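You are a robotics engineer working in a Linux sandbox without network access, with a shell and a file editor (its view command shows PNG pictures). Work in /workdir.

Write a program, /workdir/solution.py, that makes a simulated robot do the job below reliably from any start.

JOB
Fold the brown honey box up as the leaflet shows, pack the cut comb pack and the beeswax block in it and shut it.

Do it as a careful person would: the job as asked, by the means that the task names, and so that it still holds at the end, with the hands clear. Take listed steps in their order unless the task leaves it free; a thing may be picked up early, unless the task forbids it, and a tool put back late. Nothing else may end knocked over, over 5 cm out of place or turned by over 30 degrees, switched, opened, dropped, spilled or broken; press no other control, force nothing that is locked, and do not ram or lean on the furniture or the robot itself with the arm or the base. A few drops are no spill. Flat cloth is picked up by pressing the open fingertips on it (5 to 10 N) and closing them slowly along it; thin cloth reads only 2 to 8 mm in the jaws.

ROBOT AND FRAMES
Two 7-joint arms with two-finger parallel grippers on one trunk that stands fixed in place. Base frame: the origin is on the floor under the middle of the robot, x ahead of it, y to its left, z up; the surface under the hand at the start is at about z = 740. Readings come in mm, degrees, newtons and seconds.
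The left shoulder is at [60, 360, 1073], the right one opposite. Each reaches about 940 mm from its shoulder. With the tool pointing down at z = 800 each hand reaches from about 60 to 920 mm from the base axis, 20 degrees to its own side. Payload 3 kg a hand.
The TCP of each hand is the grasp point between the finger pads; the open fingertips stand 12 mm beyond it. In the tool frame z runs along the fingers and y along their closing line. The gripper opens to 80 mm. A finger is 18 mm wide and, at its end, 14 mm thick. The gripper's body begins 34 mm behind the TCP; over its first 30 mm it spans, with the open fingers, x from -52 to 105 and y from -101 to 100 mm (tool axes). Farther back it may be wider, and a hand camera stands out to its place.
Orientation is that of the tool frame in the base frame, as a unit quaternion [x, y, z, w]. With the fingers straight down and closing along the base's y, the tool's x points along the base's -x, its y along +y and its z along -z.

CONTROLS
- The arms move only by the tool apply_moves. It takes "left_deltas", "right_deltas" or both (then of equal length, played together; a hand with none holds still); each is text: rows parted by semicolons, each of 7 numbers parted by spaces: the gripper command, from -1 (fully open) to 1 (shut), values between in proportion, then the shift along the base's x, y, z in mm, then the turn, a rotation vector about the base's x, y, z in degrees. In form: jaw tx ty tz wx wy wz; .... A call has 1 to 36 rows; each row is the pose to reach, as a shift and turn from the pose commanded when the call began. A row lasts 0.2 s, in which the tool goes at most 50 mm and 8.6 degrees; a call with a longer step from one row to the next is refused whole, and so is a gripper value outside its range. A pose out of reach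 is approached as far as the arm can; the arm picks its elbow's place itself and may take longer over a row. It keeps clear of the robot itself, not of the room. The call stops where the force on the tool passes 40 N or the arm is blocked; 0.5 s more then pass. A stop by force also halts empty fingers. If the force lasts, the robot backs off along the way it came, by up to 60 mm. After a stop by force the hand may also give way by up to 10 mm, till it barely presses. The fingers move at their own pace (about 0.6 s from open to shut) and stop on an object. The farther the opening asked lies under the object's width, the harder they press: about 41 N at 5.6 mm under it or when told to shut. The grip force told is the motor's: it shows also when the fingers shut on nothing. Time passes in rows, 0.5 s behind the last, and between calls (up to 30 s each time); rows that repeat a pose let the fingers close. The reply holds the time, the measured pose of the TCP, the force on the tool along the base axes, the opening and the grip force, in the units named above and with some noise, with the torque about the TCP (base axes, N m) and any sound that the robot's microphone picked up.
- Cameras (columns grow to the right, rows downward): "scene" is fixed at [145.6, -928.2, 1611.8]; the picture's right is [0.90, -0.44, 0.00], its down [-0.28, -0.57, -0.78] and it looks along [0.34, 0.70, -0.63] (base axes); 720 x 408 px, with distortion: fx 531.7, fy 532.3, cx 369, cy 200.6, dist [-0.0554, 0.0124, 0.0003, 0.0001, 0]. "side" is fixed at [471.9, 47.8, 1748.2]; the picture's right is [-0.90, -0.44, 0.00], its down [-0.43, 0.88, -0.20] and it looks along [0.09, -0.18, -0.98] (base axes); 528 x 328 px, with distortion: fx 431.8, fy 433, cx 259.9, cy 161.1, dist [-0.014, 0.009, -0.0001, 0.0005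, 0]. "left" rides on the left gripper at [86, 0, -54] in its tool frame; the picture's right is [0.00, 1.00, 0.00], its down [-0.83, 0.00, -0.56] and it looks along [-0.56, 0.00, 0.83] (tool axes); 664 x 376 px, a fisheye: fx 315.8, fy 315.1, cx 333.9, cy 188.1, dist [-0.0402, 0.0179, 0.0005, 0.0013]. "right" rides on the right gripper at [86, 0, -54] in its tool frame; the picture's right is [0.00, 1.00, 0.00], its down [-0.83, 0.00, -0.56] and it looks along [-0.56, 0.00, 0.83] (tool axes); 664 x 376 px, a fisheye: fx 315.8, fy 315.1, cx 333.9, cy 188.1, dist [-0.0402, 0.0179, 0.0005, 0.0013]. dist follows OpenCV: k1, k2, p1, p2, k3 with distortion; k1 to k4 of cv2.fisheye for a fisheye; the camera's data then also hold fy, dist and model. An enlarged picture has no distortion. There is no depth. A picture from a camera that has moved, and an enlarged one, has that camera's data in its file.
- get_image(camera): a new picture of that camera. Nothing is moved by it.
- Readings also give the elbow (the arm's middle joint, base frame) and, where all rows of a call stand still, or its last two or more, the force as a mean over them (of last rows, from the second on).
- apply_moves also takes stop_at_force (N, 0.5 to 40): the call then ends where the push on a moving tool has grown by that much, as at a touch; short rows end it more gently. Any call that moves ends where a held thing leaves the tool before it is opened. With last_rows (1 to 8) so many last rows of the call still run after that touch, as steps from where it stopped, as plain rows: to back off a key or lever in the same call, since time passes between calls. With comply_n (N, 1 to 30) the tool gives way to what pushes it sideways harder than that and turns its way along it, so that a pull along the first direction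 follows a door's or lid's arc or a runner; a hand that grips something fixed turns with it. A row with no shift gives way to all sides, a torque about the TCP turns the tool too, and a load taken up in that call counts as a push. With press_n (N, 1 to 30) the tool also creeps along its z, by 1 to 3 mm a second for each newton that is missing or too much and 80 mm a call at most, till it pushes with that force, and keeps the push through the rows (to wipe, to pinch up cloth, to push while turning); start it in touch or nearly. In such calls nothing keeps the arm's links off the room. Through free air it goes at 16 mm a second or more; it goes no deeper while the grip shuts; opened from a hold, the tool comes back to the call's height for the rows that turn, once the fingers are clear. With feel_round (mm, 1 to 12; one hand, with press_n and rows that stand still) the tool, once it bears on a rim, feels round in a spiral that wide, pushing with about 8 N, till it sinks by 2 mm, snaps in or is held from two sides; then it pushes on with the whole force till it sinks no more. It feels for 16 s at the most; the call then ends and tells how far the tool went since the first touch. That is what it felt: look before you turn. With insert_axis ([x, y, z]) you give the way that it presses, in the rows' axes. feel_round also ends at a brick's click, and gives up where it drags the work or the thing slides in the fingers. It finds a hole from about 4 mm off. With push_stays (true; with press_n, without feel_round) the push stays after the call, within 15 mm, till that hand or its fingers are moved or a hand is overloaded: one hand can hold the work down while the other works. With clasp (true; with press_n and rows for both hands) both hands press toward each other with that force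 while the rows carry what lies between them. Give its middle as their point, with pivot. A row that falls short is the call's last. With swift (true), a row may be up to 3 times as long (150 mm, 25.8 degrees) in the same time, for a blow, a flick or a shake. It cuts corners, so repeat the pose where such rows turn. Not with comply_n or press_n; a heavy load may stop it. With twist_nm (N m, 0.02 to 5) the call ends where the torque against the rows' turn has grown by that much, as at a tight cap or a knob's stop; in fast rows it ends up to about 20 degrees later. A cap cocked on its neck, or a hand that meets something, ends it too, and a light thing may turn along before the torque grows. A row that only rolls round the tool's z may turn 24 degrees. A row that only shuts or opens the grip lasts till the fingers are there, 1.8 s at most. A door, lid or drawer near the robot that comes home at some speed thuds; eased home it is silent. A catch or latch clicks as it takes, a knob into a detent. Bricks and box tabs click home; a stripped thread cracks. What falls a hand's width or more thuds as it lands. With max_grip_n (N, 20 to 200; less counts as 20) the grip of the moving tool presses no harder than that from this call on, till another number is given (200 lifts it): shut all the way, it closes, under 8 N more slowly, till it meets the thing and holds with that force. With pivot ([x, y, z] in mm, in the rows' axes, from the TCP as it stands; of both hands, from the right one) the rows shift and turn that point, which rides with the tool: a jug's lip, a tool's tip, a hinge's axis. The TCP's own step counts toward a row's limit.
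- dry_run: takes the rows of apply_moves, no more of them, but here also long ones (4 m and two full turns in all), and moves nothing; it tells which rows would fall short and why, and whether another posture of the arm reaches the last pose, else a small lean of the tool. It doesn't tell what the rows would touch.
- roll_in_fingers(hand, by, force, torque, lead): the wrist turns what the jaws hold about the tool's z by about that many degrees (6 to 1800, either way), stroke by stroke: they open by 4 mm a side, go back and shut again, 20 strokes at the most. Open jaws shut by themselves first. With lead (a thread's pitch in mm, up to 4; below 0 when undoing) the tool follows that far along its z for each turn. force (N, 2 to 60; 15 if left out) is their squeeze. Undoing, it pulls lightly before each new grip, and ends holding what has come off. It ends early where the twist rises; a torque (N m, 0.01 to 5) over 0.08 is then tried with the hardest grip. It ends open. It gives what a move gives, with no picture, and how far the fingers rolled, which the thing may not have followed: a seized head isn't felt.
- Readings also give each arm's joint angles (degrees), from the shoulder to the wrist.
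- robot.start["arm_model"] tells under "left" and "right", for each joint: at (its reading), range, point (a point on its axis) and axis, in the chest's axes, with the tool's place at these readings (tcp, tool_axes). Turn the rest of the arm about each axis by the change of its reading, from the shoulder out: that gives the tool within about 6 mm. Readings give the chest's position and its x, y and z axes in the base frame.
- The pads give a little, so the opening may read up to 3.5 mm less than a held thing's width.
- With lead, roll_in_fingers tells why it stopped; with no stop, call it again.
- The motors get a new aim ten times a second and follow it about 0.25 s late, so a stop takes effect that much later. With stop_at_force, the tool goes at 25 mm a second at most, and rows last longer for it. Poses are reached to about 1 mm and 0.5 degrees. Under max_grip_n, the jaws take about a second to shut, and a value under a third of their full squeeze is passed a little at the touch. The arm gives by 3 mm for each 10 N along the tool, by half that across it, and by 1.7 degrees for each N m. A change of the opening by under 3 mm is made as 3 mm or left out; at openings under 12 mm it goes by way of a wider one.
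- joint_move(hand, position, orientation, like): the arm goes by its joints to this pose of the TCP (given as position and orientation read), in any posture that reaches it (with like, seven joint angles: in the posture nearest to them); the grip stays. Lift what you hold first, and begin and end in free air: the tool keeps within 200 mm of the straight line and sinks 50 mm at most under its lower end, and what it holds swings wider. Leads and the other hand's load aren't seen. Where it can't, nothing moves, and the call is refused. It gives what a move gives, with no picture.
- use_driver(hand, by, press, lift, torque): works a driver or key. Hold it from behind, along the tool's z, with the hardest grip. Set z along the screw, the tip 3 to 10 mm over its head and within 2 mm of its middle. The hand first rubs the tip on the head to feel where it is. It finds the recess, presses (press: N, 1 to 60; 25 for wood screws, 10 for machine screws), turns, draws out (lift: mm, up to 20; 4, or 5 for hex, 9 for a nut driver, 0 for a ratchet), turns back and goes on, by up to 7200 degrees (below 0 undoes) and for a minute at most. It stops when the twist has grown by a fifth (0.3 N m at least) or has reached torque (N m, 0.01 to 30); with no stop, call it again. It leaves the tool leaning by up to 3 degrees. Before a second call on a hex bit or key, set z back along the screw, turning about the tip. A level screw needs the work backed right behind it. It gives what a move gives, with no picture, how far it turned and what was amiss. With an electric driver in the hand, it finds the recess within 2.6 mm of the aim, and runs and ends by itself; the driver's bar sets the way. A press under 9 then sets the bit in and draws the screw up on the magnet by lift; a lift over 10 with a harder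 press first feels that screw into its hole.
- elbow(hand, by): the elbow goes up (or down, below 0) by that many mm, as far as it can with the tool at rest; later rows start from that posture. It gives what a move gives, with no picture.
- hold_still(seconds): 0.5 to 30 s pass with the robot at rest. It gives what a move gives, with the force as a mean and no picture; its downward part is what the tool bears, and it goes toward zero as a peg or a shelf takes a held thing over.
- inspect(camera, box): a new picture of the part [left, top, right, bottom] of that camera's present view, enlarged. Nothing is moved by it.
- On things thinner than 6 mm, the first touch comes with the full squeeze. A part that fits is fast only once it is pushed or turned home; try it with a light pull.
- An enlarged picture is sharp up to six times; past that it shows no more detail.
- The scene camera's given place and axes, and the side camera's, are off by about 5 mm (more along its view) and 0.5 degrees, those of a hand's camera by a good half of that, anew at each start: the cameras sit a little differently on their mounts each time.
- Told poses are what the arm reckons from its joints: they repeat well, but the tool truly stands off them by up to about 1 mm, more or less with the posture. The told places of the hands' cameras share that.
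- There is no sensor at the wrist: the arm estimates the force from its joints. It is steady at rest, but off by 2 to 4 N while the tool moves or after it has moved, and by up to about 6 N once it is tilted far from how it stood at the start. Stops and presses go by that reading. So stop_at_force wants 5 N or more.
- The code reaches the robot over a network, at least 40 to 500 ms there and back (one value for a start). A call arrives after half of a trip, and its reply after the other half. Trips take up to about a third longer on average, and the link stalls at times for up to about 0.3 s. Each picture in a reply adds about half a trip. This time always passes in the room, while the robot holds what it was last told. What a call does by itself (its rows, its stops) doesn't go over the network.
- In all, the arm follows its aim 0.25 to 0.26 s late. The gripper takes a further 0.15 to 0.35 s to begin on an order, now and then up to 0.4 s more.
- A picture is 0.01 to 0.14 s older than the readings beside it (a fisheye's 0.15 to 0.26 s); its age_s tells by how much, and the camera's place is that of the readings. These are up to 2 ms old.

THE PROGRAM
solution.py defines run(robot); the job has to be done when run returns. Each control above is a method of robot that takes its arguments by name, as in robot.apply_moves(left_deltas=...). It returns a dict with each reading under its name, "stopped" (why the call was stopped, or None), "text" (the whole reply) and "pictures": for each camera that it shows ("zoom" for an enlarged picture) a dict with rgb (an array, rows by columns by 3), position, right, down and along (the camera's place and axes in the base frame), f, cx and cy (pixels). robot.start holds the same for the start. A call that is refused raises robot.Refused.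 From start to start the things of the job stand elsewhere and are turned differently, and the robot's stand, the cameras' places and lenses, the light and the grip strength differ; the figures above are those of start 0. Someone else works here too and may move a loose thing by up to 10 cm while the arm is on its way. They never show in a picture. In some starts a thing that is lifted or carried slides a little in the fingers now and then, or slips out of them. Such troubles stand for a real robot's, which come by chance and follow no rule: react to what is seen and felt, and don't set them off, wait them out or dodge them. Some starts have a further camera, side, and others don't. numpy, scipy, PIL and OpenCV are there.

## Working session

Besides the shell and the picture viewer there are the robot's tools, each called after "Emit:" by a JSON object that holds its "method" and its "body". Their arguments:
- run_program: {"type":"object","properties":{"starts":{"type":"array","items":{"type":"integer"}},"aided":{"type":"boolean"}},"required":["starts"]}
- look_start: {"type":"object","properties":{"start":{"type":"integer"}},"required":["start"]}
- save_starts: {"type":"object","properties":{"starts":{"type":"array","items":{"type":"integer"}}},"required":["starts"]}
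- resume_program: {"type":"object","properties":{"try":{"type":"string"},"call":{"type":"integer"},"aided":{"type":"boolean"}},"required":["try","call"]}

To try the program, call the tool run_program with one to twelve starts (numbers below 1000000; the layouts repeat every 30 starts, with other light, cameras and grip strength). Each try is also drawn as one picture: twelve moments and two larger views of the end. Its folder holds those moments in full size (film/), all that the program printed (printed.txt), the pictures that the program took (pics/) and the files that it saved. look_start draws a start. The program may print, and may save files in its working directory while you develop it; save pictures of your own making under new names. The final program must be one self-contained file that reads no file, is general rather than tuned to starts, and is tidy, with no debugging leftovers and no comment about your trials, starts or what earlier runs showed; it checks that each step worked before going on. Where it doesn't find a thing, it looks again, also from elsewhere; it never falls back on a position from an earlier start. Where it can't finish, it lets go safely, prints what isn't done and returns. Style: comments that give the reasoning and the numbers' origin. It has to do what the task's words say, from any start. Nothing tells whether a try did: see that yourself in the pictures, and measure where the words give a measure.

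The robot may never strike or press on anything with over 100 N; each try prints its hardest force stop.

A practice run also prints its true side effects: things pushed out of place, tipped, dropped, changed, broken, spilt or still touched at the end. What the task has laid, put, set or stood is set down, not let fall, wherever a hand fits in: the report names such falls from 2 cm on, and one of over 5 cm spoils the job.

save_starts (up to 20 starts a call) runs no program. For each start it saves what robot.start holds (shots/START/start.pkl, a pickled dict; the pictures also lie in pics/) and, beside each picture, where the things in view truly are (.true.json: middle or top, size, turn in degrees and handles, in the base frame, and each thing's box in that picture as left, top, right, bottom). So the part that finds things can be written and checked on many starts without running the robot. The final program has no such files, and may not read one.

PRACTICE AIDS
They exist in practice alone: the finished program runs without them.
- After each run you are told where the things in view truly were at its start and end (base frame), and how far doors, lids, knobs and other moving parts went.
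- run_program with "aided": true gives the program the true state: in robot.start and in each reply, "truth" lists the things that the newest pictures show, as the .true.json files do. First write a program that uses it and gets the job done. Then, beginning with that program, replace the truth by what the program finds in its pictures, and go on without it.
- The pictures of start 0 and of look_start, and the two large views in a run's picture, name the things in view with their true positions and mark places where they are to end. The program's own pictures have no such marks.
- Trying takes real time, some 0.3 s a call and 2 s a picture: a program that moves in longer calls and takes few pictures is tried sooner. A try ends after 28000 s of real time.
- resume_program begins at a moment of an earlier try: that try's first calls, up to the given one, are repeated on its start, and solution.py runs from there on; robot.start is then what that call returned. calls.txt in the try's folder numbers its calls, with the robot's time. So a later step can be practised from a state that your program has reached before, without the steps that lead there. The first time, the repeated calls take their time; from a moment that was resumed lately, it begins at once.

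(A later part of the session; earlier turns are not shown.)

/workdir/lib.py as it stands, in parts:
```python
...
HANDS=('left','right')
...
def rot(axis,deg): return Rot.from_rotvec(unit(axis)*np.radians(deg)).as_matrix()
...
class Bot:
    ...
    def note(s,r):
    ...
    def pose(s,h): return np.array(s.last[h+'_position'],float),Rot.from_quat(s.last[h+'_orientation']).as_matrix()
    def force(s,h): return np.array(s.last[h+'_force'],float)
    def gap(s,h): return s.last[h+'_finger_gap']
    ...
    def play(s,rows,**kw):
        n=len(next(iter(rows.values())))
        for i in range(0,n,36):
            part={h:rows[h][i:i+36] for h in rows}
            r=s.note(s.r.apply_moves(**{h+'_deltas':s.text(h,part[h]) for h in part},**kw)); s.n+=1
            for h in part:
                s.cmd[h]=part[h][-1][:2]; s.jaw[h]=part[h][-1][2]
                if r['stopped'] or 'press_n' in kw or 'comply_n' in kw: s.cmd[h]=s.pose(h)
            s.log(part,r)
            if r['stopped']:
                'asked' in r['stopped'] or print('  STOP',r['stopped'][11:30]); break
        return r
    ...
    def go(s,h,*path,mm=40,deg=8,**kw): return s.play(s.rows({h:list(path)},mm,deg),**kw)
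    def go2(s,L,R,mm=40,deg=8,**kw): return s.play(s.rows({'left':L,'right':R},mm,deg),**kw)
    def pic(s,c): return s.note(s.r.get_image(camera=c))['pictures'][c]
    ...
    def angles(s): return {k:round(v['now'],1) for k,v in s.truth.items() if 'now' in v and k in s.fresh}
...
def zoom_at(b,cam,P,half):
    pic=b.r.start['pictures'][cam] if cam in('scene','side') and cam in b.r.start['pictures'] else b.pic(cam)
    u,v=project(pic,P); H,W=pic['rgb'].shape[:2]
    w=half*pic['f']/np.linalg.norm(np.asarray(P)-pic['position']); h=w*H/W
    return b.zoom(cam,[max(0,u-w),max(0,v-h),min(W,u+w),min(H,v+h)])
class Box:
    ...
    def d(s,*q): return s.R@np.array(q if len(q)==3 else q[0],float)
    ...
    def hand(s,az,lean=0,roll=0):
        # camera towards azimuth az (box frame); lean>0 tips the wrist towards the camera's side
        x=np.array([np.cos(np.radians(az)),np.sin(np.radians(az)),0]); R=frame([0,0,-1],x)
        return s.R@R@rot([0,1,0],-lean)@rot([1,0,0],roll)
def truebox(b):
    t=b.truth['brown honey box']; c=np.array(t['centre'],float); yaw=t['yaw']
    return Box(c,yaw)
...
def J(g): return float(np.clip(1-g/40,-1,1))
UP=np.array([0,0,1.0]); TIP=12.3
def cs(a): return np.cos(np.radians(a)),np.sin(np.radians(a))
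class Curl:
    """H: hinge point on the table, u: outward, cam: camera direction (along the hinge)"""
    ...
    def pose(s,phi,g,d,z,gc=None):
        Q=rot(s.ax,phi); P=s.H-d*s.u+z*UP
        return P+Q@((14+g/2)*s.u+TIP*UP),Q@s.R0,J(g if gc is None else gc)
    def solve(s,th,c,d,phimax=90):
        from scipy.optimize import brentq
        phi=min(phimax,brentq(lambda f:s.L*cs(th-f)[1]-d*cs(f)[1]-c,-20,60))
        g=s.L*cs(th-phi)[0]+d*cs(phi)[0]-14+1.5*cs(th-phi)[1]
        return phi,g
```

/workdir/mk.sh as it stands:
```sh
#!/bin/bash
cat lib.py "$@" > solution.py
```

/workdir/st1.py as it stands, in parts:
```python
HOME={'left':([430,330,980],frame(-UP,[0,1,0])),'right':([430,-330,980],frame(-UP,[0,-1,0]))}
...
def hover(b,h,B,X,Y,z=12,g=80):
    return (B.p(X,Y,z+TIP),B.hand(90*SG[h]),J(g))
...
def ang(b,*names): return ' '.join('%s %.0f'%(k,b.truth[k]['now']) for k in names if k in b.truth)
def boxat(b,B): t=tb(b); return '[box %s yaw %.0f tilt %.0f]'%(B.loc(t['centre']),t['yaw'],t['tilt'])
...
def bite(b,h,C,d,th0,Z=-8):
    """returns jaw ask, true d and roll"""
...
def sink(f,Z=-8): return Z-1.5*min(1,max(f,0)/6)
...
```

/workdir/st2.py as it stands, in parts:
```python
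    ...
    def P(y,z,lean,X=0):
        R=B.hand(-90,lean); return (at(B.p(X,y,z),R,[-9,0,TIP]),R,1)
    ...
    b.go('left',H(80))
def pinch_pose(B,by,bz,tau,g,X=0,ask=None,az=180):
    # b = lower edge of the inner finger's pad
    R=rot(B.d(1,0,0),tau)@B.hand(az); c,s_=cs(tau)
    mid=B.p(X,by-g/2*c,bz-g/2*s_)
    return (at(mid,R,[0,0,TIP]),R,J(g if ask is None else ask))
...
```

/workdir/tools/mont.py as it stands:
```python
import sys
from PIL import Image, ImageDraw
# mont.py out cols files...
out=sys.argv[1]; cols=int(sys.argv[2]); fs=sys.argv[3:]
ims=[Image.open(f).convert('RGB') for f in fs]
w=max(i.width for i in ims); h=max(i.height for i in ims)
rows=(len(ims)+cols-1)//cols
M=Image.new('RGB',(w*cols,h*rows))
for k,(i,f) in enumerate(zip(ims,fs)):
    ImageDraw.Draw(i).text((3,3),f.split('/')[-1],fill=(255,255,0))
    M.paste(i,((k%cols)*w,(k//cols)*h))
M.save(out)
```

```bash
cd /workdir && cat runs/026_start5/log.txt | cut -c1-220; ls runs/026_start5/pics runs/026_start5/film
```

```text
 313.8 pass2:273 box 463 -43 742 y0 t0 L(-40.3 161.6 60.0)(39.7 161.6 60.2) g80.0 f0.0 F(0 -1 0) e2 R(0.2 -149.2 130.3)(-0.2 -109.3 130.5) g40.0 f0.1 F(1 -0 -1) e1 iw=28 wt=26 lfe=93 fw=59 rfe=88 ls=74 lbe=82 rs=72 rbe=8
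 315.6 press:148 box 463 -43 742 y0 t0 L(-40.2 160.7 5.9)(39.8 160.7 6.1) g80.0 f0.1 F(0 0 1) e1 
 318.3 press:148 box 463 -43 741 y0 t0 L(-40.2 160.6 2.8)(39.7 160.6 3.0) g79.9 f0.0 F(-4 4 23) e9 lbe=81
 320.5 pass2:274 box 463 -43 741 y0 t0 R(0.4 -138.4 46.2)(0.2 -103.8 66.3) g40.0 f0.1 F(-1 0 -1) e1 
 322.9 pass2:276 box 463 -43 742 y0 t0 R(0.5 -104.6 49.0)(0.3 -70.1 69.1) g39.9 f0.1 F(-1 -1 -1) e1 fw=70
 324.5 pass2:276 box 464 -43 742 y0 t1 R(-0.9 -84.4 48.4)(-1.1 -49.9 68.5) g39.9 f0.0 F(0 -1 -1) e0 iw=29 wt=27 fw=83 bw=1
 326.0 pass2:276 box 464 -43 743 y0 t1 R(-0.5 -69.2 47.0)(-0.7 -34.8 67.1) g39.8 f0.1 F(-2 -2 -2) e1 iw=30 wt=28 lfe=98 fw=91 rfe=99 ls=75 rs=74
 327.2 pass2:276 box 464 -43 741 y0 t0 R(-0.7 -62.1 43.1)(-0.9 -26.9 62.0) g40.0 f0.0 F(-1 -0 -1) e1 iw=35 wt=31 lfe=104 fw=94 rfe=104 ls=76 rs=76 bw=0
 328.4 pass2:276 box 464 -43 741 y0 t0 R(-0.5 -61.6 39.4)(-0.8 -25.0 54.6) g39.7 f0.2 F(-2 -5 9) e4 iw=51 wt=29 ls=77 rs=77
 329.5 pass2:276 box 464 -43 741 y0 t0 R(-0.4 -62.7 38.5)(-0.9 -25.1 50.7) g39.6 f0.1 F(-8 -9 21) e8 iw=63 wt=25 fw=93 ls=78 rs=78
 330.7 pass2:276 box 465 -43 741 y0 t0 R(-0.1 -64.0 39.5)(-0.7 -24.9 50.4) g40.6 f1.2 F(-0 3 2) e16 iw=55 wt=34 ls=79 rs=79 STOP stopped in row 2 (right hand): the force on the tool passed its limit at 45 N (t
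 332.4 pass2:276 box 465 -43 741 y0 t0 R(-0.2 -61.4 40.0)(-0.5 -26.9 47.1) g35.3 f3.5 F(-0 0 0) e21 iw=68 wt=29 lfe=102 fw=92 rfe=102 ls=80 rs=80 STOP stopped in row 6 (right hand): the force on the tool passed its limit
 335.1 pass2:276 box 464 -43 741 y0 t0 R(-0.9 -63.4 15.7)(-1.0 -35.1 18.0) g28.4 f1.1 F(-1 2 2) e1 iw=103 wt=45 lfe=89 fw=88 rfe=89 ls=85 rs=85
 336.1 pass2:276 box 465 -44 741 y0 t0 R(-0.9 -63.4 13.9)(-0.9 -41.7 14.5) g21.7 f7.5 F(-2 4 4) e2 iw=111 wt=46 lfe=90 fw=89 rfe=90 ls=86 rs=86
 337.5 pass2:276 box 465 -45 741 y0 t0 R(-1.1 -62.7 11.2)(-1.1 -49.7 11.2) g13.0 f3.4 F(0 1 2) e1 iw=121 wt=52 fw=90 ls=87 rs=87
 339.0 pass2:277 box 464 -43 742 y0 t0 R(-0.6 -62.6 10.7)(-0.6 -53.8 10.7) g8.8 f21.4 F(0 1 -1) e1 wt=58 fw=91
 340.2 pass2:278 box 464 -52 741 y0 t0 R(-0.5 -64.0 11.1)(-0.5 -33.8 10.9) g30.2 f1.2 F(0 2 -1) e1 iw=105 wt=42 lfe=89 fw=88 rfe=89
 341.3 pass2:279 box 462 -44 742 y-1 t0 R(2.3 -71.6 88.6)(1.8 -41.8 88.4) g29.8 f0.0 F(-0 2 -4) e2 iw=67 wt=29 fw=60 rfe=88 rs=80 rbe=81 lf=1
 342.3 pass2:279 box 462 -44 742 y-1 t0 L(-40.7 160.1 68.3)(39.3 161.5 68.5) g80.0 f0.0 F(1 -1 -1) e8 
 344.4 run:282 box 462 -44 742 y-1 t0 L(-77.7 372.6 235.9)(2.3 374.0 236.3) g80.0 f0.1 F(1 -0 0) e8 R(-48.0 -50.8 186.9)(-62.8 -24.9 186.8) g29.8 f0.1 F(0 2 -2) e2 ls=80
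runs/026_start5/film:
00_168s.png
01_177s.png
02_189s.png
03_211s.png
04_228s.png
05_243s.png
06_256s.png
07_271s.png
08_287s.png
09_320s.png
10_337s.png
11_345s.png

runs/026_start5/pics:
168_side.json
168_side.png
191_right.json
191_right.png
```

```bash
cd /workdir && tail -24 runs/026_start5/calls.txt | head -20 && python3 - <<'EOF'
import re
s=open('lib.py').read()
s=s.replace("""                if r['stopped'] or 'press_n' in kw or 'comply_n' in kw: s.cmd[h]=s.pose(h)
""","""                if 'press_n' in kw or 'comply_n' in kw: s.cmd[h]=s.pose(h)
            if r['stopped']:
                for h in HANDS: s.cmd[h]=s.pose(h)
""")
open('lib.py','w').write(s)
s=open('st2.py').read()
s=s.replace("def pinch_pose(B,by,bz,tau,g,X=0,ask=None,az=180):","def pinch_pose(B,by,bz,tau,g,X=0,ask=None,az=180,lean=0):").replace("R=rot(B.d(1,0,0),tau)@B.hand(az);","R=rot(B.d(1,0,0),tau)@B.hand(az,lean);")
open('st2.py','w').write(s)
EOF
cat > exp/e16.py <<'EOF'
def run(robot):
    b=Bot(robot); b.pic('side'); B=truebox(b); P=lambda *a,**k:pinch_pose(B,*a,**k)
    b.go('right',P(-50,17,0,13,ask=12),P(-50,17,0,13,ask=12,lean=-24),mm=3,deg=4)
    for z in (14,12,10,8,6,4,2,0):
        b.go('right',P(-50,z,0,13,ask=12,lean=-24),mm=1)
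        if b.force('right')[2]>26: break
    b.go('right',P(-52.5,z,0,10,ask=6,lean=-24))
    for k in range(3):
        if b.force('right')[2]>32: break
        z-=1.5; b.go('right',P(-52.5,z,0,10,ask=6,lean=-24),mm=1)
    b.go('right',P(-52.5,15,0,10,ask=14,lean=-24),mm=3);  b.go('right',P(-43,20,0,30,lean=-24),P(-43,90,0,30)); print(b.angles())
EOF
./mk.sh st1.py st2.py exp/e16.py
```

```text
130 308.2 s apply_moves
131 310.8 s apply_moves
132 311.0 s get_image
133 313.8 s apply_moves
134 315.6 s apply_moves
135 318.3 s apply_moves
136 320.5 s apply_moves
137 322.9 s apply_moves
138 324.5 s apply_moves
139 326.0 s apply_moves
140 327.2 s apply_moves
141 328.4 s apply_moves
142 329.5 s apply_moves
143 330.7 s apply_moves
144 332.4 s apply_moves
145 335.1 s apply_moves
146 336.1 s apply_moves
147 337.5 s apply_moves
148 339.0 s apply_moves
149 340.2 s apply_moves
```

Emit:
{"method": "resume_program", "body": {"try": "026_start5", "call": 147, "aided": true}}

```text
start 5: the program ran to its end; ended at 356 s after 15 calls; force stops 2, the hardest at 45 N; side effects: honey box lid is still touched; picture: runs/027_start5/film.png
truly, at the start (base frame, mm): brown honey box middle [481.0, -61.0, 741.0], turned -90.0 degrees; cut comb pack middle [527.0, 220.0, 750.0], turned -14.0 degrees; brown honey box inside top [483.0, -61.0, 743.0], turned -90.0 degrees; beeswax block middle [529.0, -324.0, 748.0], turned 92.0 degrees; brown honey box left lid wing middle [645.0, 28.0, 741.0], turned to 0.0 degrees (shut 90.0, open 0.0); brown honey box left back ear middle [563.0, 38.0, 741.0], turned to 0.0 degrees (shut 90.0, open 0.0); brown honey box left side middle [481.0, 37.0, 741.0], turned to 0.0 degrees (shut 90.0, open 0.0); brown honey box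 right back ear middle [565.0, -158.0, 741.0], turned to 0.0 degrees (shut 90.0, open 0.0); brown honey box lid middle [643.0, -60.0, 741.0], turned to -0.0 degrees (shut 90.0, open 0.0); brown honey box back wall middle [565.0, -60.0, 741.0], turned to -0.0 degrees (shut 90.0, open 0.0); brown honey box right side middle [482.0, -159.0, 741.0], turned to 0.0 degrees (shut 90.0, open 0.0); brown honey box lid flap middle [716.0, -59.0, 741.0], turned to 0.0 degrees (shut 90.0, open 0.0); brown honey box right lid wing middle [646.0, -148.0, 741.0], turned to 0.0 degrees (shut 90.0, open 0.0); leaflet middle [885.0, -42.0, 873.0], turned -87.0 degrees; brown honey box left front ear middle [395.0, 36.0, 741.0], turned to -0.0 degrees (shut 90.0, open 0.0); brown honey box right front ear middle [397.0, -160.0, 741.0], turned to -0.0 degrees (shut 90.0, open 0.0)
truly, at the end (base frame, mm): brown honey box middle [467.0, -50.0, 742.0], turned -1.0 degrees; brown honey box inside top [467.0, -48.0, 743.0], turned -1.0 degrees; beeswax block middle [420.0, -449.0, 748.0], turned 90.0 degrees; brown honey box lid middle [471.0, 111.0, 741.0], turned to 0.0 degrees (shut 90.0, open 0.0); brown honey box inner wall middle [466.0, -111.0, 789.0], turned to 69.7 degrees (shut 90.0, open 0.0); brown honey box wall top middle [465.0, -133.0, 782.0], turned to 39.7 degrees (shut 90.0, open 0.0); brown honey box lid flap middle [473.0, 184.0, 742.0], turned to 0.1 degrees (shut 90.0, open 0.0); brown honey box left lid wing middle [384.0, 116.0, 742.0], turned to 0.3 degrees (shut 90.0, open 0.0); brown honey box front wall middle [465.0, -123.0, 760.0], turned to 59.8 degrees (shut 90.0, open 0.0); brown honey box back wall middle [469.0, 33.0, 742.0], turned to -0.1 degrees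 (shut 90.0, open 0.0); brown honey box left front ear middle [413.0, -108.0, 767.0], turned to 87.6 degrees (shut 90.0, open 0.0); brown honey box right front ear middle [519.0, -111.0, 767.0], turned to 86.8 degrees (shut 90.0, open 0.0); brown honey box right lid wing middle [559.0, 111.0, 742.0], turned to 0.7 degrees (shut 90.0, open 0.0); brown honey box left back ear middle [413.0, 13.0, 767.0], turned to 81.1 degrees (shut 90.0, open 0.0); brown honey box left side middle [387.0, -48.0, 763.0], turned to 80.5 degrees (shut 90.0, open 0.0); brown honey box right back ear middle [525.0, 10.0, 767.0], turned to 81.6 degrees (shut 90.0, open 0.0)
truly, parts that move: brown honey box left lid wing turns from 90 (shut) to 0 (open) degrees: 0 at the start, 0 to 0.3 on the way, 0.3 at the end; brown honey box left back ear turns from 90 (shut) to 0 (open) degrees: 0 at the start, 0 to 81.5 on the way, 81.1 at the end; brown honey box left side turns from 90 (shut) to 0 (open) degrees: 0 at the start, 0 to 88.2 on the way, 80.5 at the end; brown honey box right back ear turns from 90 (shut) to 0 (open) degrees: 0 at the start, 0 to 82 on the way, 81.6 at the end; brown honey box lid turns from 90 (shut) to 0 (open) degrees: -0 at the start, -0 to 0.2 on the way, 0 at the end; brown honey box back wall turns from 90 (shut) to 0 (open) degrees: -0 at the start, -0.2 to 1 on the way, -0.1 at the end; brown honey box right side turns from 90 (shut) to 0 (open) degrees: 0 at the start, 0 to 88.2 on the way, 88 at the end; brown honey box lid flap turns from 90 (shut) to 0 (open) degrees: 0 at the start, 0 to 0.1 on the way, 0.1 at the end
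{'inner wall': 69.7, 'front wall': 59.8, 'lid': 0.0, 'wall top': 39.7, 'left front ear': 87.6, 'right front ear': 86.8, 'lid flap': 0.1, 'back wall': -0.1, 'left lid wing': 0.3, 'right lid wing': 0.7, 'left side': 80.5, 'left back ear': 81.1}
```

```bash
cd /workdir && cat runs/027_start5/log.txt | cut -c1-220
```

```text
 339.9 run:284 box 465 -45 742 y0 t0 R(-0.6 -63.0 16.4)(-0.6 -50.0 16.4) g13.1 f4.3 F(-2 -1 0) e1 iw=120 fw=90 wt=52 lfe=90 rfe=90 rlw=1 ls=87 rs=87
 341.1 run:286 box 465 -45 741 y0 t0 R(-0.8 -62.8 16.0)(-0.8 -49.9 16.0) g12.9 f3.7 F(-5 -2 8) e2 
 342.2 run:286 box 466 -44 742 y0 t0 R(-1.2 -63.0 15.3)(-1.2 -50.3 15.2) g12.7 f3.7 F(-6 -3 12) e4 fw=91 wt=53
 343.2 run:286 box 466 -44 742 y0 t0 R(-1.0 -62.8 14.1)(-1.0 -50.4 14.1) g12.4 f2.7 F(-6 -1 13) e4 iw=119 fw=90 wt=55 ls=88 rs=88
 344.2 run:286 box 467 -44 742 y-1 t0 R(-0.2 -62.5 12.9)(-0.4 -50.0 12.9) g12.5 f2.7 F(-5 -2 15) e5 iw=112 wt=62
 345.3 run:286 box 467 -43 741 y-1 t0 R(0.0 -63.0 11.6)(-0.2 -50.8 11.6) g12.2 f2.2 F(-6 -2 18) e6 iw=106 wt=70
 346.3 run:286 box 467 -43 741 y-1 t0 R(0.2 -63.1 11.2)(-0.1 -50.8 11.2) g12.3 f2.4 F(-6 -1 20) e8 fw=91
 347.4 run:286 box 468 -43 742 y-1 t0 R(-0.3 -63.1 9.9)(-0.5 -50.7 9.9) g12.4 f2.5 F(-8 -2 24) e8 
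 348.4 run:286 box 468 -43 741 y-1 t0 R(-0.1 -62.9 9.4)(-0.3 -50.5 9.4) g12.4 f2.3 F(-7 -3 27) e10 
 350.1 run:288 box 468 -42 741 y-2 t0 R(1.2 -63.6 9.4)(0.8 -53.0 9.4) g10.7 f11.3 F(-6 -1 26) e10 iw=107 fw=90 wt=71
 351.1 run:291 box 468 -42 741 y-2 t0 R(1.3 -63.5 9.3)(0.9 -52.8 9.3) g10.7 f11.5 F(-11 -2 32) e11 
 352.1 run:291 box 468 -42 741 y-2 t0 R(1.3 -63.5 9.3)(0.9 -52.9 9.3) g10.6 f11.9 F(-11 -3 34) e13 
 354.0 run:292 box 467 -43 742 y-1 t0 R(-0.8 -65.2 15.2)(-1.1 -51.2 15.2) g14.0 f0.6 F(-1 1 2) e1 iw=106 wt=69
 355.6 run:292 box 467 -50 742 y-1 t0 R(-1.9 -67.7 89.2)(-2.3 -37.7 89.2) g30.0 f0.0 F(0 1 -2) e1 iw=70 fw=60 wt=40 lfe=88 rfe=87 ls=80 lbe=81
```

```bash
cd /workdir && cat > exp/e16.py <<'EOF'
def run(robot):
    b=Bot(robot); b.pic('side'); B=truebox(b); P=lambda *a,**k:pinch_pose(B,*a,**k)
    b.go('right',P(-50,17,0,13,ask=12),P(-50,17,0,13,ask=12,lean=-20),mm=3,deg=4)
    for z in (12,10,8,6):
        b.go('right',P(-50,z,0,13,ask=12,lean=-20),mm=1)
        if b.force('right')[2]>12: break
    b.go('right',P(-53.3,z,0,9.5,ask=0,lean=-20),max_grip_n=20)
    p,R=b.cmd['right']
    for k in range(1,7):
        Q=rot(B.d(0,1,0),2*k); b.go('right',(p-0.5*k*UP,Q@R),deg=1)
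        if b.force('right')[2]>32: break
    b.go('right',(*b.cmd['right'],J(20)),max_grip_n=200)
    b.go('right',P(-43,25,0,30,lean=-30),P(-43,90,0,30),mm=10); print(b.angles())
EOF
./mk.sh st1.py st2.py exp/e16.py
```

```text
(no output)
```

Emit:
{"method": "resume_program", "body": {"try": "026_start5", "call": 147, "aided": true}}

```text
start 5: the program ran to its end; ended at 356 s after 15 calls; force stops 0; side effects: honey box lid is still touched; picture: runs/028_start5/film.png
truly, at the start (base frame, mm): brown honey box middle [481.0, -61.0, 741.0], turned -90.0 degrees; cut comb pack middle [527.0, 220.0, 750.0], turned -14.0 degrees; brown honey box inside top [483.0, -61.0, 743.0], turned -90.0 degrees; beeswax block middle [529.0, -324.0, 748.0], turned 92.0 degrees; brown honey box left lid wing middle [645.0, 28.0, 741.0], turned to 0.0 degrees (shut 90.0, open 0.0); brown honey box left back ear middle [563.0, 38.0, 741.0], turned to 0.0 degrees (shut 90.0, open 0.0); brown honey box left side middle [481.0, 37.0, 741.0], turned to 0.0 degrees (shut 90.0, open 0.0); brown honey box right back ear middle [565.0, -158.0, 741.0], turned to 0.0 degrees (shut 90.0, open 0.0); brown honey box lid middle [643.0, -60.0, 741.0], turned to -0.0 degrees (shut 90.0, open 0.0); brown honey box back wall middle [565.0, -60.0, 741.0], turned to -0.0 degrees (shut 90.0, open 0.0); brown honey box right side middle [482.0, -159.0, 741.0], turned to 0.0 degrees (shut 90.0, open 0.0); brown honey box lid flap middle [716.0, -59.0, 741.0], turned to 0.0 degrees (shut 90.0, open 0.0); brown honey box right lid wing middle [646.0, -148.0, 741.0], turned to 0.0 degrees (shut 90.0, open 0.0); leaflet middle [885.0, -42.0, 873.0], turned -87.0 degrees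; brown honey box left front ear middle [395.0, 36.0, 741.0], turned to -0.0 degrees (shut 90.0, open 0.0); brown honey box right front ear middle [397.0, -160.0, 741.0], turned to -0.0 degrees (shut 90.0, open 0.0)
truly, at the end (base frame, mm): brown honey box middle [468.0, -44.0, 742.0], turned 0.0 degrees; brown honey box inside top [468.0, -42.0, 743.0], turned 0.0 degrees; beeswax block middle [420.0, -449.0, 748.0], turned 90.0 degrees; brown honey box lid middle [469.0, 117.0, 741.0], turned to 0.1 degrees (shut 90.0, open 0.0); brown honey box wall top middle [468.0, -103.0, 785.0], turned to 81.8 degrees (shut 90.0, open 0.0); brown honey box lid flap middle [469.0, 191.0, 742.0], turned to 0.2 degrees (shut 90.0, open 0.0); brown honey box inner wall middle [468.0, -99.0, 764.0], turned to 97.2 degrees (shut 90.0, open 0.0); brown honey box front wall middle [468.0, -106.0, 763.0], turned to 89.4 degrees (shut 90.0, open 0.0); brown honey box back wall middle [468.0, 39.0, 742.0], turned to -0.1 degrees (shut 90.0, open 0.0); brown honey box left lid wing middle [381.0, 120.0, 742.0], turned to 0.3 degrees (shut 90.0, open 0.0); brown honey box left front ear middle [418.0, -102.0, 764.0], turned to 89.5 degrees (shut 90.0, open 0.0); brown honey box right lid wing middle [557.0, 120.0, 742.0], turned to 1.5 degrees (shut 90.0, open 0.0); brown honey box left back ear middle [416.0, 18.0, 763.0], turned to 81.2 degrees (shut 90.0, open 0.0); brown honey box right back ear middle [521.0, 18.0, 763.0], turned to 81.6 degrees (shut 90.0, open 0.0); brown honey box left side middle [391.0, -44.0, 763.0], turned to 88.8 degrees (shut 90.0, open 0.0); brown honey box right side middle [545.0, -44.0, 763.0], turned to 88.8 degrees (shut 90.0, open 0.0)
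truly, parts that move: brown honey box left lid wing turns from 90 (shut) to 0 (open) degrees: 0 at the start, 0 to 0.3 on the way, 0.3 at the end; brown honey box left back ear turns from 90 (shut) to 0 (open) degrees: 0 at the start, 0 to 81.2 on the way, 81.2 at the end; brown honey box left side turns from 90 (shut) to 0 (open) degrees: 0 at the start, 0 to 88.8 on the way, 88.8 at the end; brown honey box right back ear turns from 90 (shut) to 0 (open) degrees: 0 at the start, 0 to 81.6 on the way, 81.6 at the end; brown honey box lid turns from 90 (shut) to 0 (open) degrees: -0 at the start, -0 to 1.3 on the way, 0.1 at the end; brown honey box back wall turns from 90 (shut) to 0 (open) degrees: -0 at the start, -1.9 to 0.7 on the way, -0.1 at the end; brown honey box right side turns from 90 (shut) to 0 (open) degrees: 0 at the start, 0 to 88.8 on the way, 88.8 at the end; brown honey box lid flap turns from 90 (shut) to 0 (open) degrees: 0 at the start, 0 to 0.2 on the way, 0.2 at the end
{'inner wall': 97.2, 'front wall': 89.4, 'lid': 0.1, 'wall top': 81.8, 'left front ear': 89.5, 'lid flap': 0.2, 'back wall': -0.1, 'left lid wing': 0.3, 'right lid wing': 1.5, 'left side': 88.8, 'right side': 88.8, 'left back ear': 81.2, 'right back ear': 81.6}
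```

```bash
cd /workdir && cat runs/028_start5/log.txt | cut -c1-220
```

```text
 339.8 run:284 box 465 -45 742 y0 t1 R(-1.2 -62.6 15.9)(-1.2 -49.8 15.8) g12.8 f2.9 F(-1 0 -2) e2 iw=121 fw=90 wt=52 lfe=90 bw=1 rlw=1 ls=87 rs=87 lbe=81 rbe=82
 341.5 run:286 box 465 -45 741 y0 t0 R(-0.5 -62.8 13.1)(-0.5 -50.0 13.0) g12.8 f3.6 F(-2 0 4) e1 bw=0
 342.5 run:286 box 465 -45 741 y0 t0 R(0.1 -62.4 12.3)(0.1 -49.6 12.3) g12.8 f3.1 F(-4 -1 6) e2 iw=120 wt=53
 343.5 run:286 box 465 -44 742 y0 t0 R(0.4 -63.4 11.0)(0.5 -50.7 11.0) g12.7 f2.5 F(-2 0 9) e3 ls=88 rs=88
 344.6 run:286 box 466 -44 742 y0 t0 R(-0.1 -63.4 10.1)(-0.1 -50.9 10.0) g12.5 f2.8 F(-4 1 13) e4 wt=55
 345.9 run:288 box 466 -44 742 y-1 t1 R(1.3 -62.7 9.6)(1.1 -53.7 9.5) g9.0 f22.0 F(-5 -0 13) e4 iw=121 fw=91 l=1 wt=58 bw=-2
 346.9 run:291 box 466 -44 742 y-1 t1 R(1.4 -62.7 10.0)(1.2 -53.8 10.0) g8.9 f22.7 F(-4 -3 15) e5 iw=120 wt=59
 348.0 run:291 box 467 -44 743 y-1 t1 R(0.4 -62.8 10.9)(0.2 -53.9 10.9) g8.9 f22.1 F(-5 -0 15) e6 wt=60 bw=-1
 349.0 run:291 box 467 -44 744 y-1 t1 R(0.6 -62.6 11.8)(0.4 -53.7 11.8) g8.9 f22.2 F(-6 -3 18) e7 iw=119 wt=61 rlw=2
 350.1 run:291 box 467 -44 744 y-1 t2 R(0.6 -62.7 12.3)(0.4 -53.7 12.3) g9.0 f21.5 F(-7 -3 21) e8 iw=116 fw=90 wt=64
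 351.1 run:291 box 467 -44 744 y-1 t2 R(0.7 -62.8 12.9)(0.5 -53.7 12.9) g9.1 f22.2 F(-9 -3 24) e9 iw=111 wt=69
 352.1 run:291 box 467 -44 745 y0 t3 R(-0.3 -62.8 13.8)(-0.4 -53.5 13.8) g9.3 f22.5 F(-9 -5 28) e11 iw=101 wt=79 ls=89 rs=89
 353.4 run:293 box 468 -44 742 y0 t0 R(-2.9 -67.1 15.2)(-2.9 -46.7 15.3) g20.4 f0.0 F(-14 -2 35) e12 iw=98 fw=91 l=0 wt=82 bw=0 heard: click, click
 356.0 run:294 box 468 -44 742 y0 t0 R(-4.1 -73.7 88.2)(-4.0 -43.5 88.2) g30.2 f0.0 F(-2 1 -1) e2 iw=97 fw=89
```

```bash
cd /workdir
ls view; tail -3 runs/028_start5/calls.txt
```

```text
a.png
rect.png
scenes.png
160 352.1 s apply_moves
161 353.4 s apply_moves
162 356.0 s apply_moves
```

```bash
cd /workdir && ls runs/003_start6/pics runs/004_start5/pics pics | head -40
```

```text
pics:

runs/003_start6/pics:
000_left.json
000_left.png
000_right.json
000_right.png
000_scene.json
000_scene.png
000_side.json
000_side.png
001_zoom.json
001_zoom.png
002_zoom.json
002_zoom.png
003_zoom.json
003_zoom.png
004_zoom.json
004_zoom.png
005_zoom.json
005_zoom.png
006_zoom.json
006_zoom.png
007_zoom.json
007_zoom.png

runs/004_start5/pics:
000_left.json
000_left.png
000_right.json
000_right.png
000_scene.json
000_scene.png
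000_side.json
000_side.png
002_right.json
002_right.png
003_zoom.json
003_zoom.png
004_zoom.json
```

View /workdir/view/rect.png

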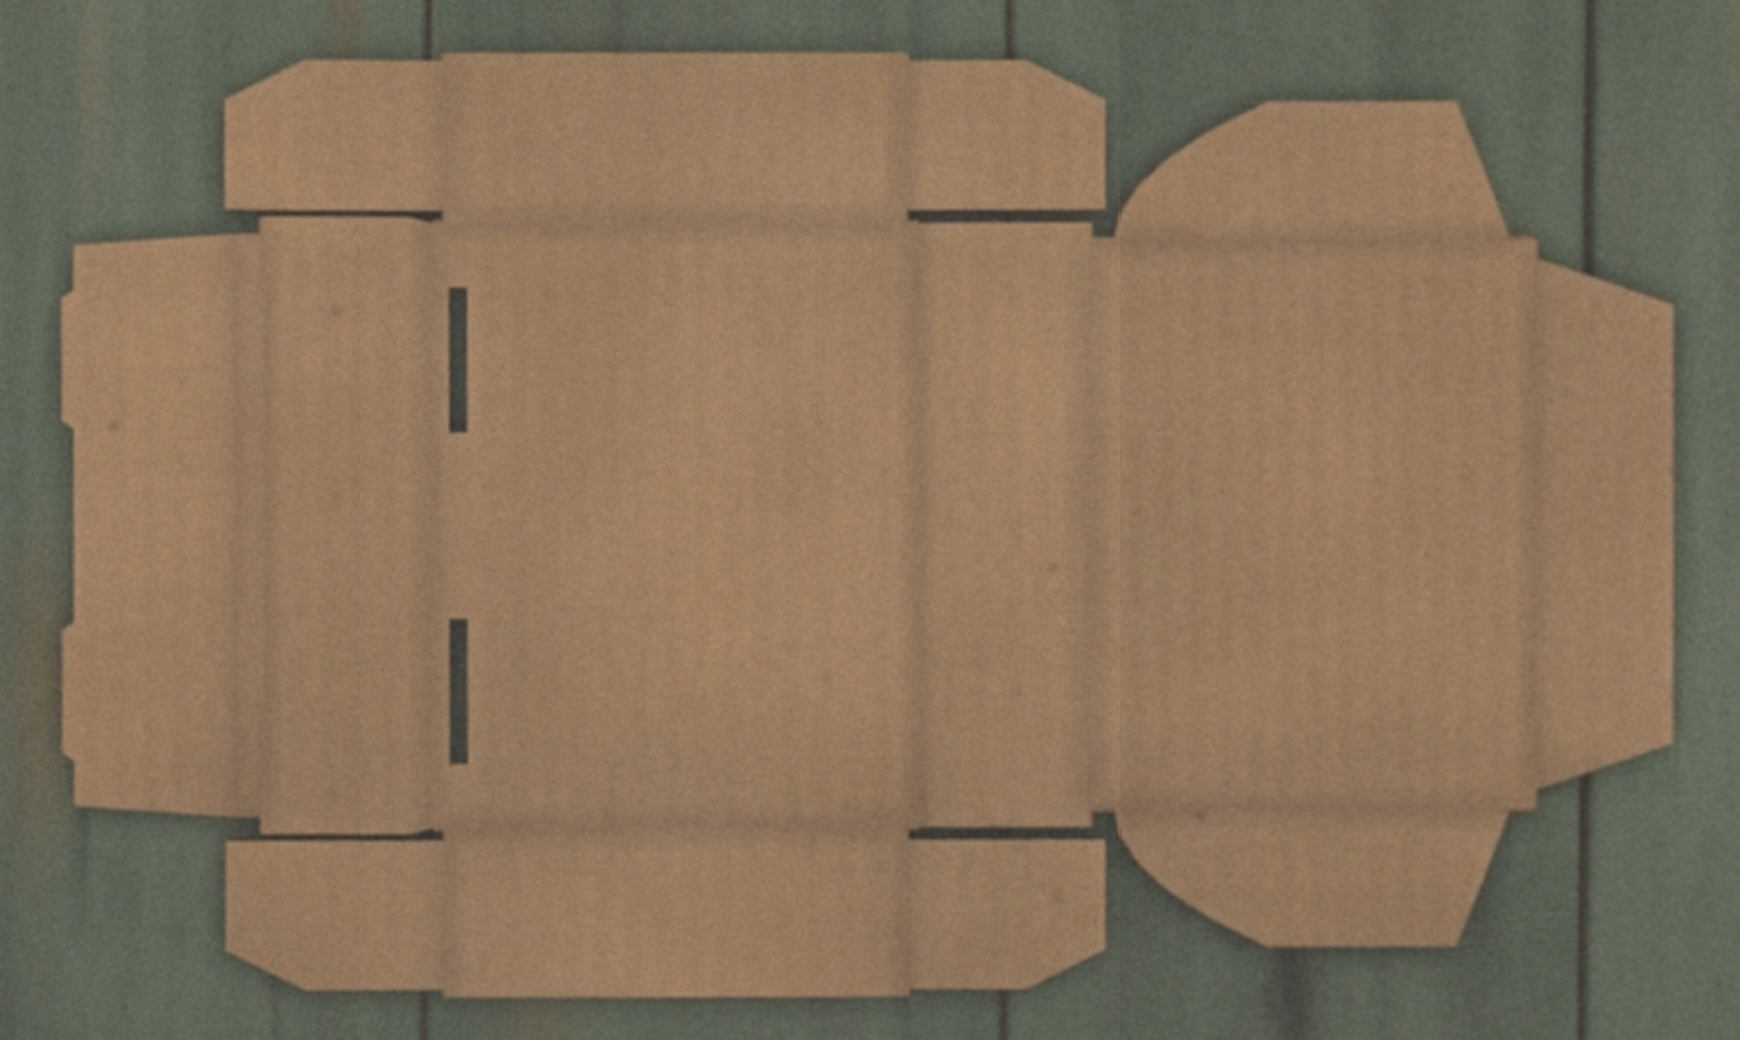

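```bash
cd /workdir && python3 tools/mont.py view/a.png 4 runs/003_start6/pics/00?_zoom.png && python3 -c "
from PIL import Image
im=Image.open('view/a.png'); print(im.size); im.thumbnail((1400,700)); im.save('view/a.png')"
```

```text
(2880, 822)
```

View /workdir/view/a.png

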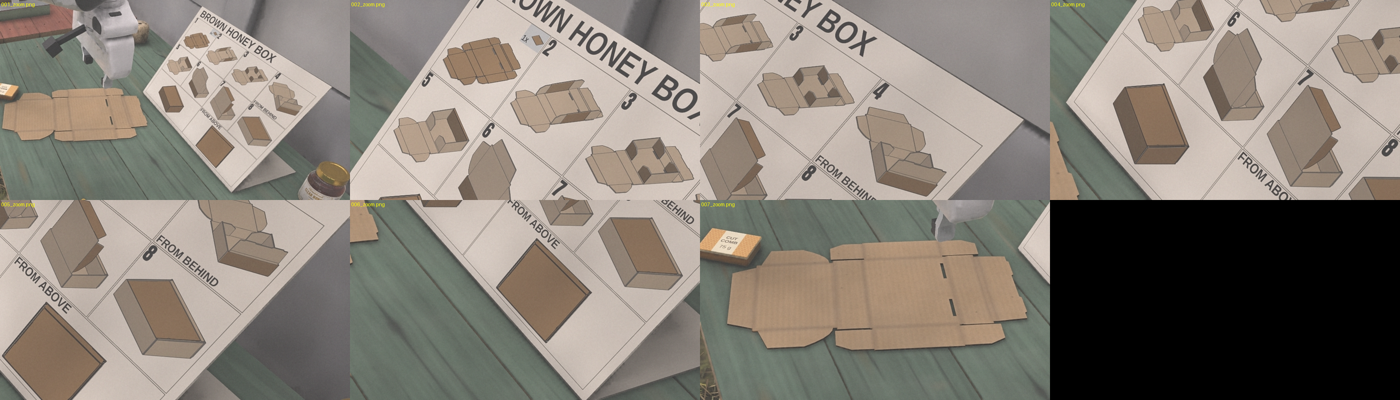

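```bash
cd /workdir && cat > st3.py <<'EOF'
def longstroke(b,h,C,d,th1,name,phi=28,hold=4,fine=True):
    b.go(h,C.pose(0,80,d,70))
    ask,d1,f0,g1=bite(b,h,C,d,0)
    W=[]
    for t in np.linspace(0,th1,int(th1/2.5)+2)[1:]:
        f,g=C.solve(min(t,90+phi),0,d1,phi) if t<95 else (phi,C.L*cs(t-phi)[0]+d1*cs(phi)[0]-14+1.5*cs(t-phi)[1])
        if t>90+phi:
            c,s_=cs(t); r=d1*cs(phi)[1]; x,z=d1+r*c+1.5*s_,r*s_-1.5*c-1.5; f,g=np.degrees(np.arctan2(z,x)),np.hypot(x,z)-14
        k=np.interp(t,[50,90],[5.5,3])
        W.append((t,C.pose(f+f0*max(0,1-f/5),g,d1,sink(f)+np.interp(t,[30,60],[0,2.5]),ask if g-k>ask-2 and t<25 else min(ask,g-k))))
    if fine:
        for i in range(0,len(W),8): b.go(h,*[w for t,w in W[i:i+8]])
    else: b.go(h,*[w for t,w in W])
    f2=b.last[h+'_finger_force']; a=ang(b,name); g2=b.gap(h)
    b.note(b.r.hold_still(seconds=hold))
    p,R=b.cmd[h]; b.go(h,(p+10*UP,R),(p+30*UP,R),mm=3); b.go(h,(p+50*UP+12*C.u,R,-1),(p+80*UP+15*C.u,C.R0))
    print('ls f %.1f g %.1f'%(f2,g2-g),a,'->',ang(b,name))
def wingC(B,sx): return Curl(B.p(sx*72,172,0),B.d(sx,0,0),B.d(0,1,0),35)
def flapC(B): return Curl(B.p(0,217.5,0),B.d(0,1,0),B.d(-1,0,0),34)
def wname(sx): return ('right' if sx>0 else 'left')+' lid wing'
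EOF
cat > exp/e17.py <<'EOF'
def run(robot):
    b=Bot(robot); b.pic('side'); B=truebox(b)
    b.go2([hover(b,'left',B,0,170,80)],[HOME['right']]); b.pic('side')
    for sx in (1,-1):
        B=truebox(b); longstroke(b,'left',wingC(B,sx),52,135,wname(sx)); print(boxat(b,B))
    B=truebox(b); b.go('left',(B.p(0,190,130),B.hand(180))); longstroke(b,'left',flapC(B),52,168,'lid flap'); print(boxat(b,B))
    b.go('left',HOME['left']); b.pic('side'); zoom_at(b,'scene',B.p(0,80,20),200)
EOF
./mk.sh st1.py st2.py st3.py exp/e17.py
```

```text
(no output)
```

Emit:
{"method": "resume_program", "body": {"try": "028_start5", "call": 162, "aided": true}}

```text
start 5: the program ran to its end; ended at 503 s after 59 calls; force stops 1, the hardest at 44 N; side effects: none; picture: runs/029_start5/film.png
truly, at the start (base frame, mm): brown honey box middle [481.0, -61.0, 741.0], turned -90.0 degrees; cut comb pack middle [527.0, 220.0, 750.0], turned -14.0 degrees; brown honey box inside top [483.0, -61.0, 743.0], turned -90.0 degrees; beeswax block middle [529.0, -324.0, 748.0], turned 92.0 degrees; brown honey box left lid wing middle [645.0, 28.0, 741.0], turned to 0.0 degrees (shut 90.0, open 0.0); brown honey box left back ear middle [563.0, 38.0, 741.0], turned to 0.0 degrees (shut 90.0, open 0.0); brown honey box left side middle [481.0, 37.0, 741.0], turned to 0.0 degrees (shut 90.0, open 0.0); brown honey box right back ear middle [565.0, -158.0, 741.0], turned to 0.0 degrees (shut 90.0, open 0.0); brown honey box lid middle [643.0, -60.0, 741.0], turned to -0.0 degrees (shut 90.0, open 0.0); brown honey box back wall middle [565.0, -60.0, 741.0], turned to -0.0 degrees (shut 90.0, open 0.0); brown honey box right side middle [482.0, -159.0, 741.0],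 turned to 0.0 degrees (shut 90.0, open 0.0); brown honey box lid flap middle [716.0, -59.0, 741.0], turned to 0.0 degrees (shut 90.0, open 0.0); brown honey box right lid wing middle [646.0, -148.0, 741.0], turned to 0.0 degrees (shut 90.0, open 0.0); leaflet middle [885.0, -42.0, 873.0], turned -87.0 degrees; brown honey box left front ear middle [395.0, 36.0, 741.0], turned to -0.0 degrees (shut 90.0, open 0.0); brown honey box right front ear middle [397.0, -160.0, 741.0], turned to -0.0 degrees (shut 90.0, open 0.0)
truly, at the end (base frame, mm): brown honey box middle [465.0, -52.0, 742.0], turned 4.0 degrees; cut comb pack middle [420.0, 449.0, 750.0], turned -90.0 degrees; brown honey box inside top [465.0, -50.0, 743.0], turned 4.0 degrees; beeswax block middle [420.0, -449.0, 748.0], turned 90.0 degrees; brown honey box lid flap middle [451.0, 180.0, 750.0], turned to 30.4 degrees (shut 90.0, open 0.0); brown honey box wall top middle [469.0, -111.0, 785.0], turned to 81.5 degrees (shut 90.0, open 0.0); brown honey box front wall middle [469.0, -114.0, 763.0], turned to 89.4 degrees (shut 90.0, open 0.0); brown honey box inner wall middle [469.0, -107.0, 764.0], turned to 97.4 degrees (shut 90.0, open 0.0); brown honey box left lid wing middle [372.0, 106.0, 753.0], turned to 44.5 degrees (shut 90.0, open 0.0); brown honey box right lid wing middle [528.0, 116.0, 757.0], turned to 85.4 degrees (shut 90.0, open 0.0); brown honey box lid middle [455.0, 109.0, 741.0], turned to 0.0 degrees (shut 90.0, open 0.0); brown honey box left side middle [389.0, -57.0, 763.0], turned to 88.6 degrees (shut 90.0, open 0.0); brown honey box right side middle [542.0, -47.0, 763.0], turned to 88.6 degrees (shut 90.0, open 0.0); brown honey box back wall middle [460.0, 31.0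, 742.0], turned to -0.0 degrees (shut 90.0, open 0.0); brown honey box left back ear middle [409.0, 6.0, 763.0], turned to 81.0 degrees (shut 90.0, open 0.0); brown honey box right back ear middle [514.0, 13.0, 763.0], turned to 81.4 degrees (shut 90.0, open 0.0)
truly, parts that move: brown honey box left lid wing turns from 90 (shut) to 0 (open) degrees: 0 at the start, 0 to 73.7 on the way, 44.5 at the end; brown honey box left back ear turns from 90 (shut) to 0 (open) degrees: 0 at the start, 0 to 81.2 on the way, 81 at the end; brown honey box left side turns from 90 (shut) to 0 (open) degrees: 0 at the start, 0 to 88.8 on the way, 88.6 at the end; brown honey box right back ear turns from 90 (shut) to 0 (open) degrees: 0 at the start, 0 to 81.6 on the way, 81.4 at the end; brown honey box lid turns from 90 (shut) to 0 (open) degrees: -0 at the start, -0 to 1.3 on the way, 0 at the end; brown honey box back wall turns from 90 (shut) to 0 (open) degrees: -0 at the start, -1.9 to 0.7 on the way, -0 at the end; brown honey box right side turns from 90 (shut) to 0 (open) degrees: 0 at the start, 0 to 88.8 on the way, 88.6 at the end; brown honey box lid flap turns from 90 (shut) to 0 (open) degrees: 0 at the start, 0 to 56.8 on the way, 30.4 at the end
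bite f 12 dg -5.3 k1 ls f 0.0 g -4.4 right lid wing 147 -> right lid wing 86
[box [-8. -6.  2.] yaw 6 tilt 0]
bite f 13 dg -1.1 k0   STOP row 5 (left hand): 
ls f 0.1 g -5.0 left lid wing 45 -> left lid wing 44
[box [ 5.9 -1.6  2. ] yaw 4 tilt 0]
bite f 13 dg -1.5 k0 ls f 0.1 g 0.1 lid flap 30 -> lid flap 30
[box [-1.1 -0.9  2. ] yaw 4 tilt 0]
```

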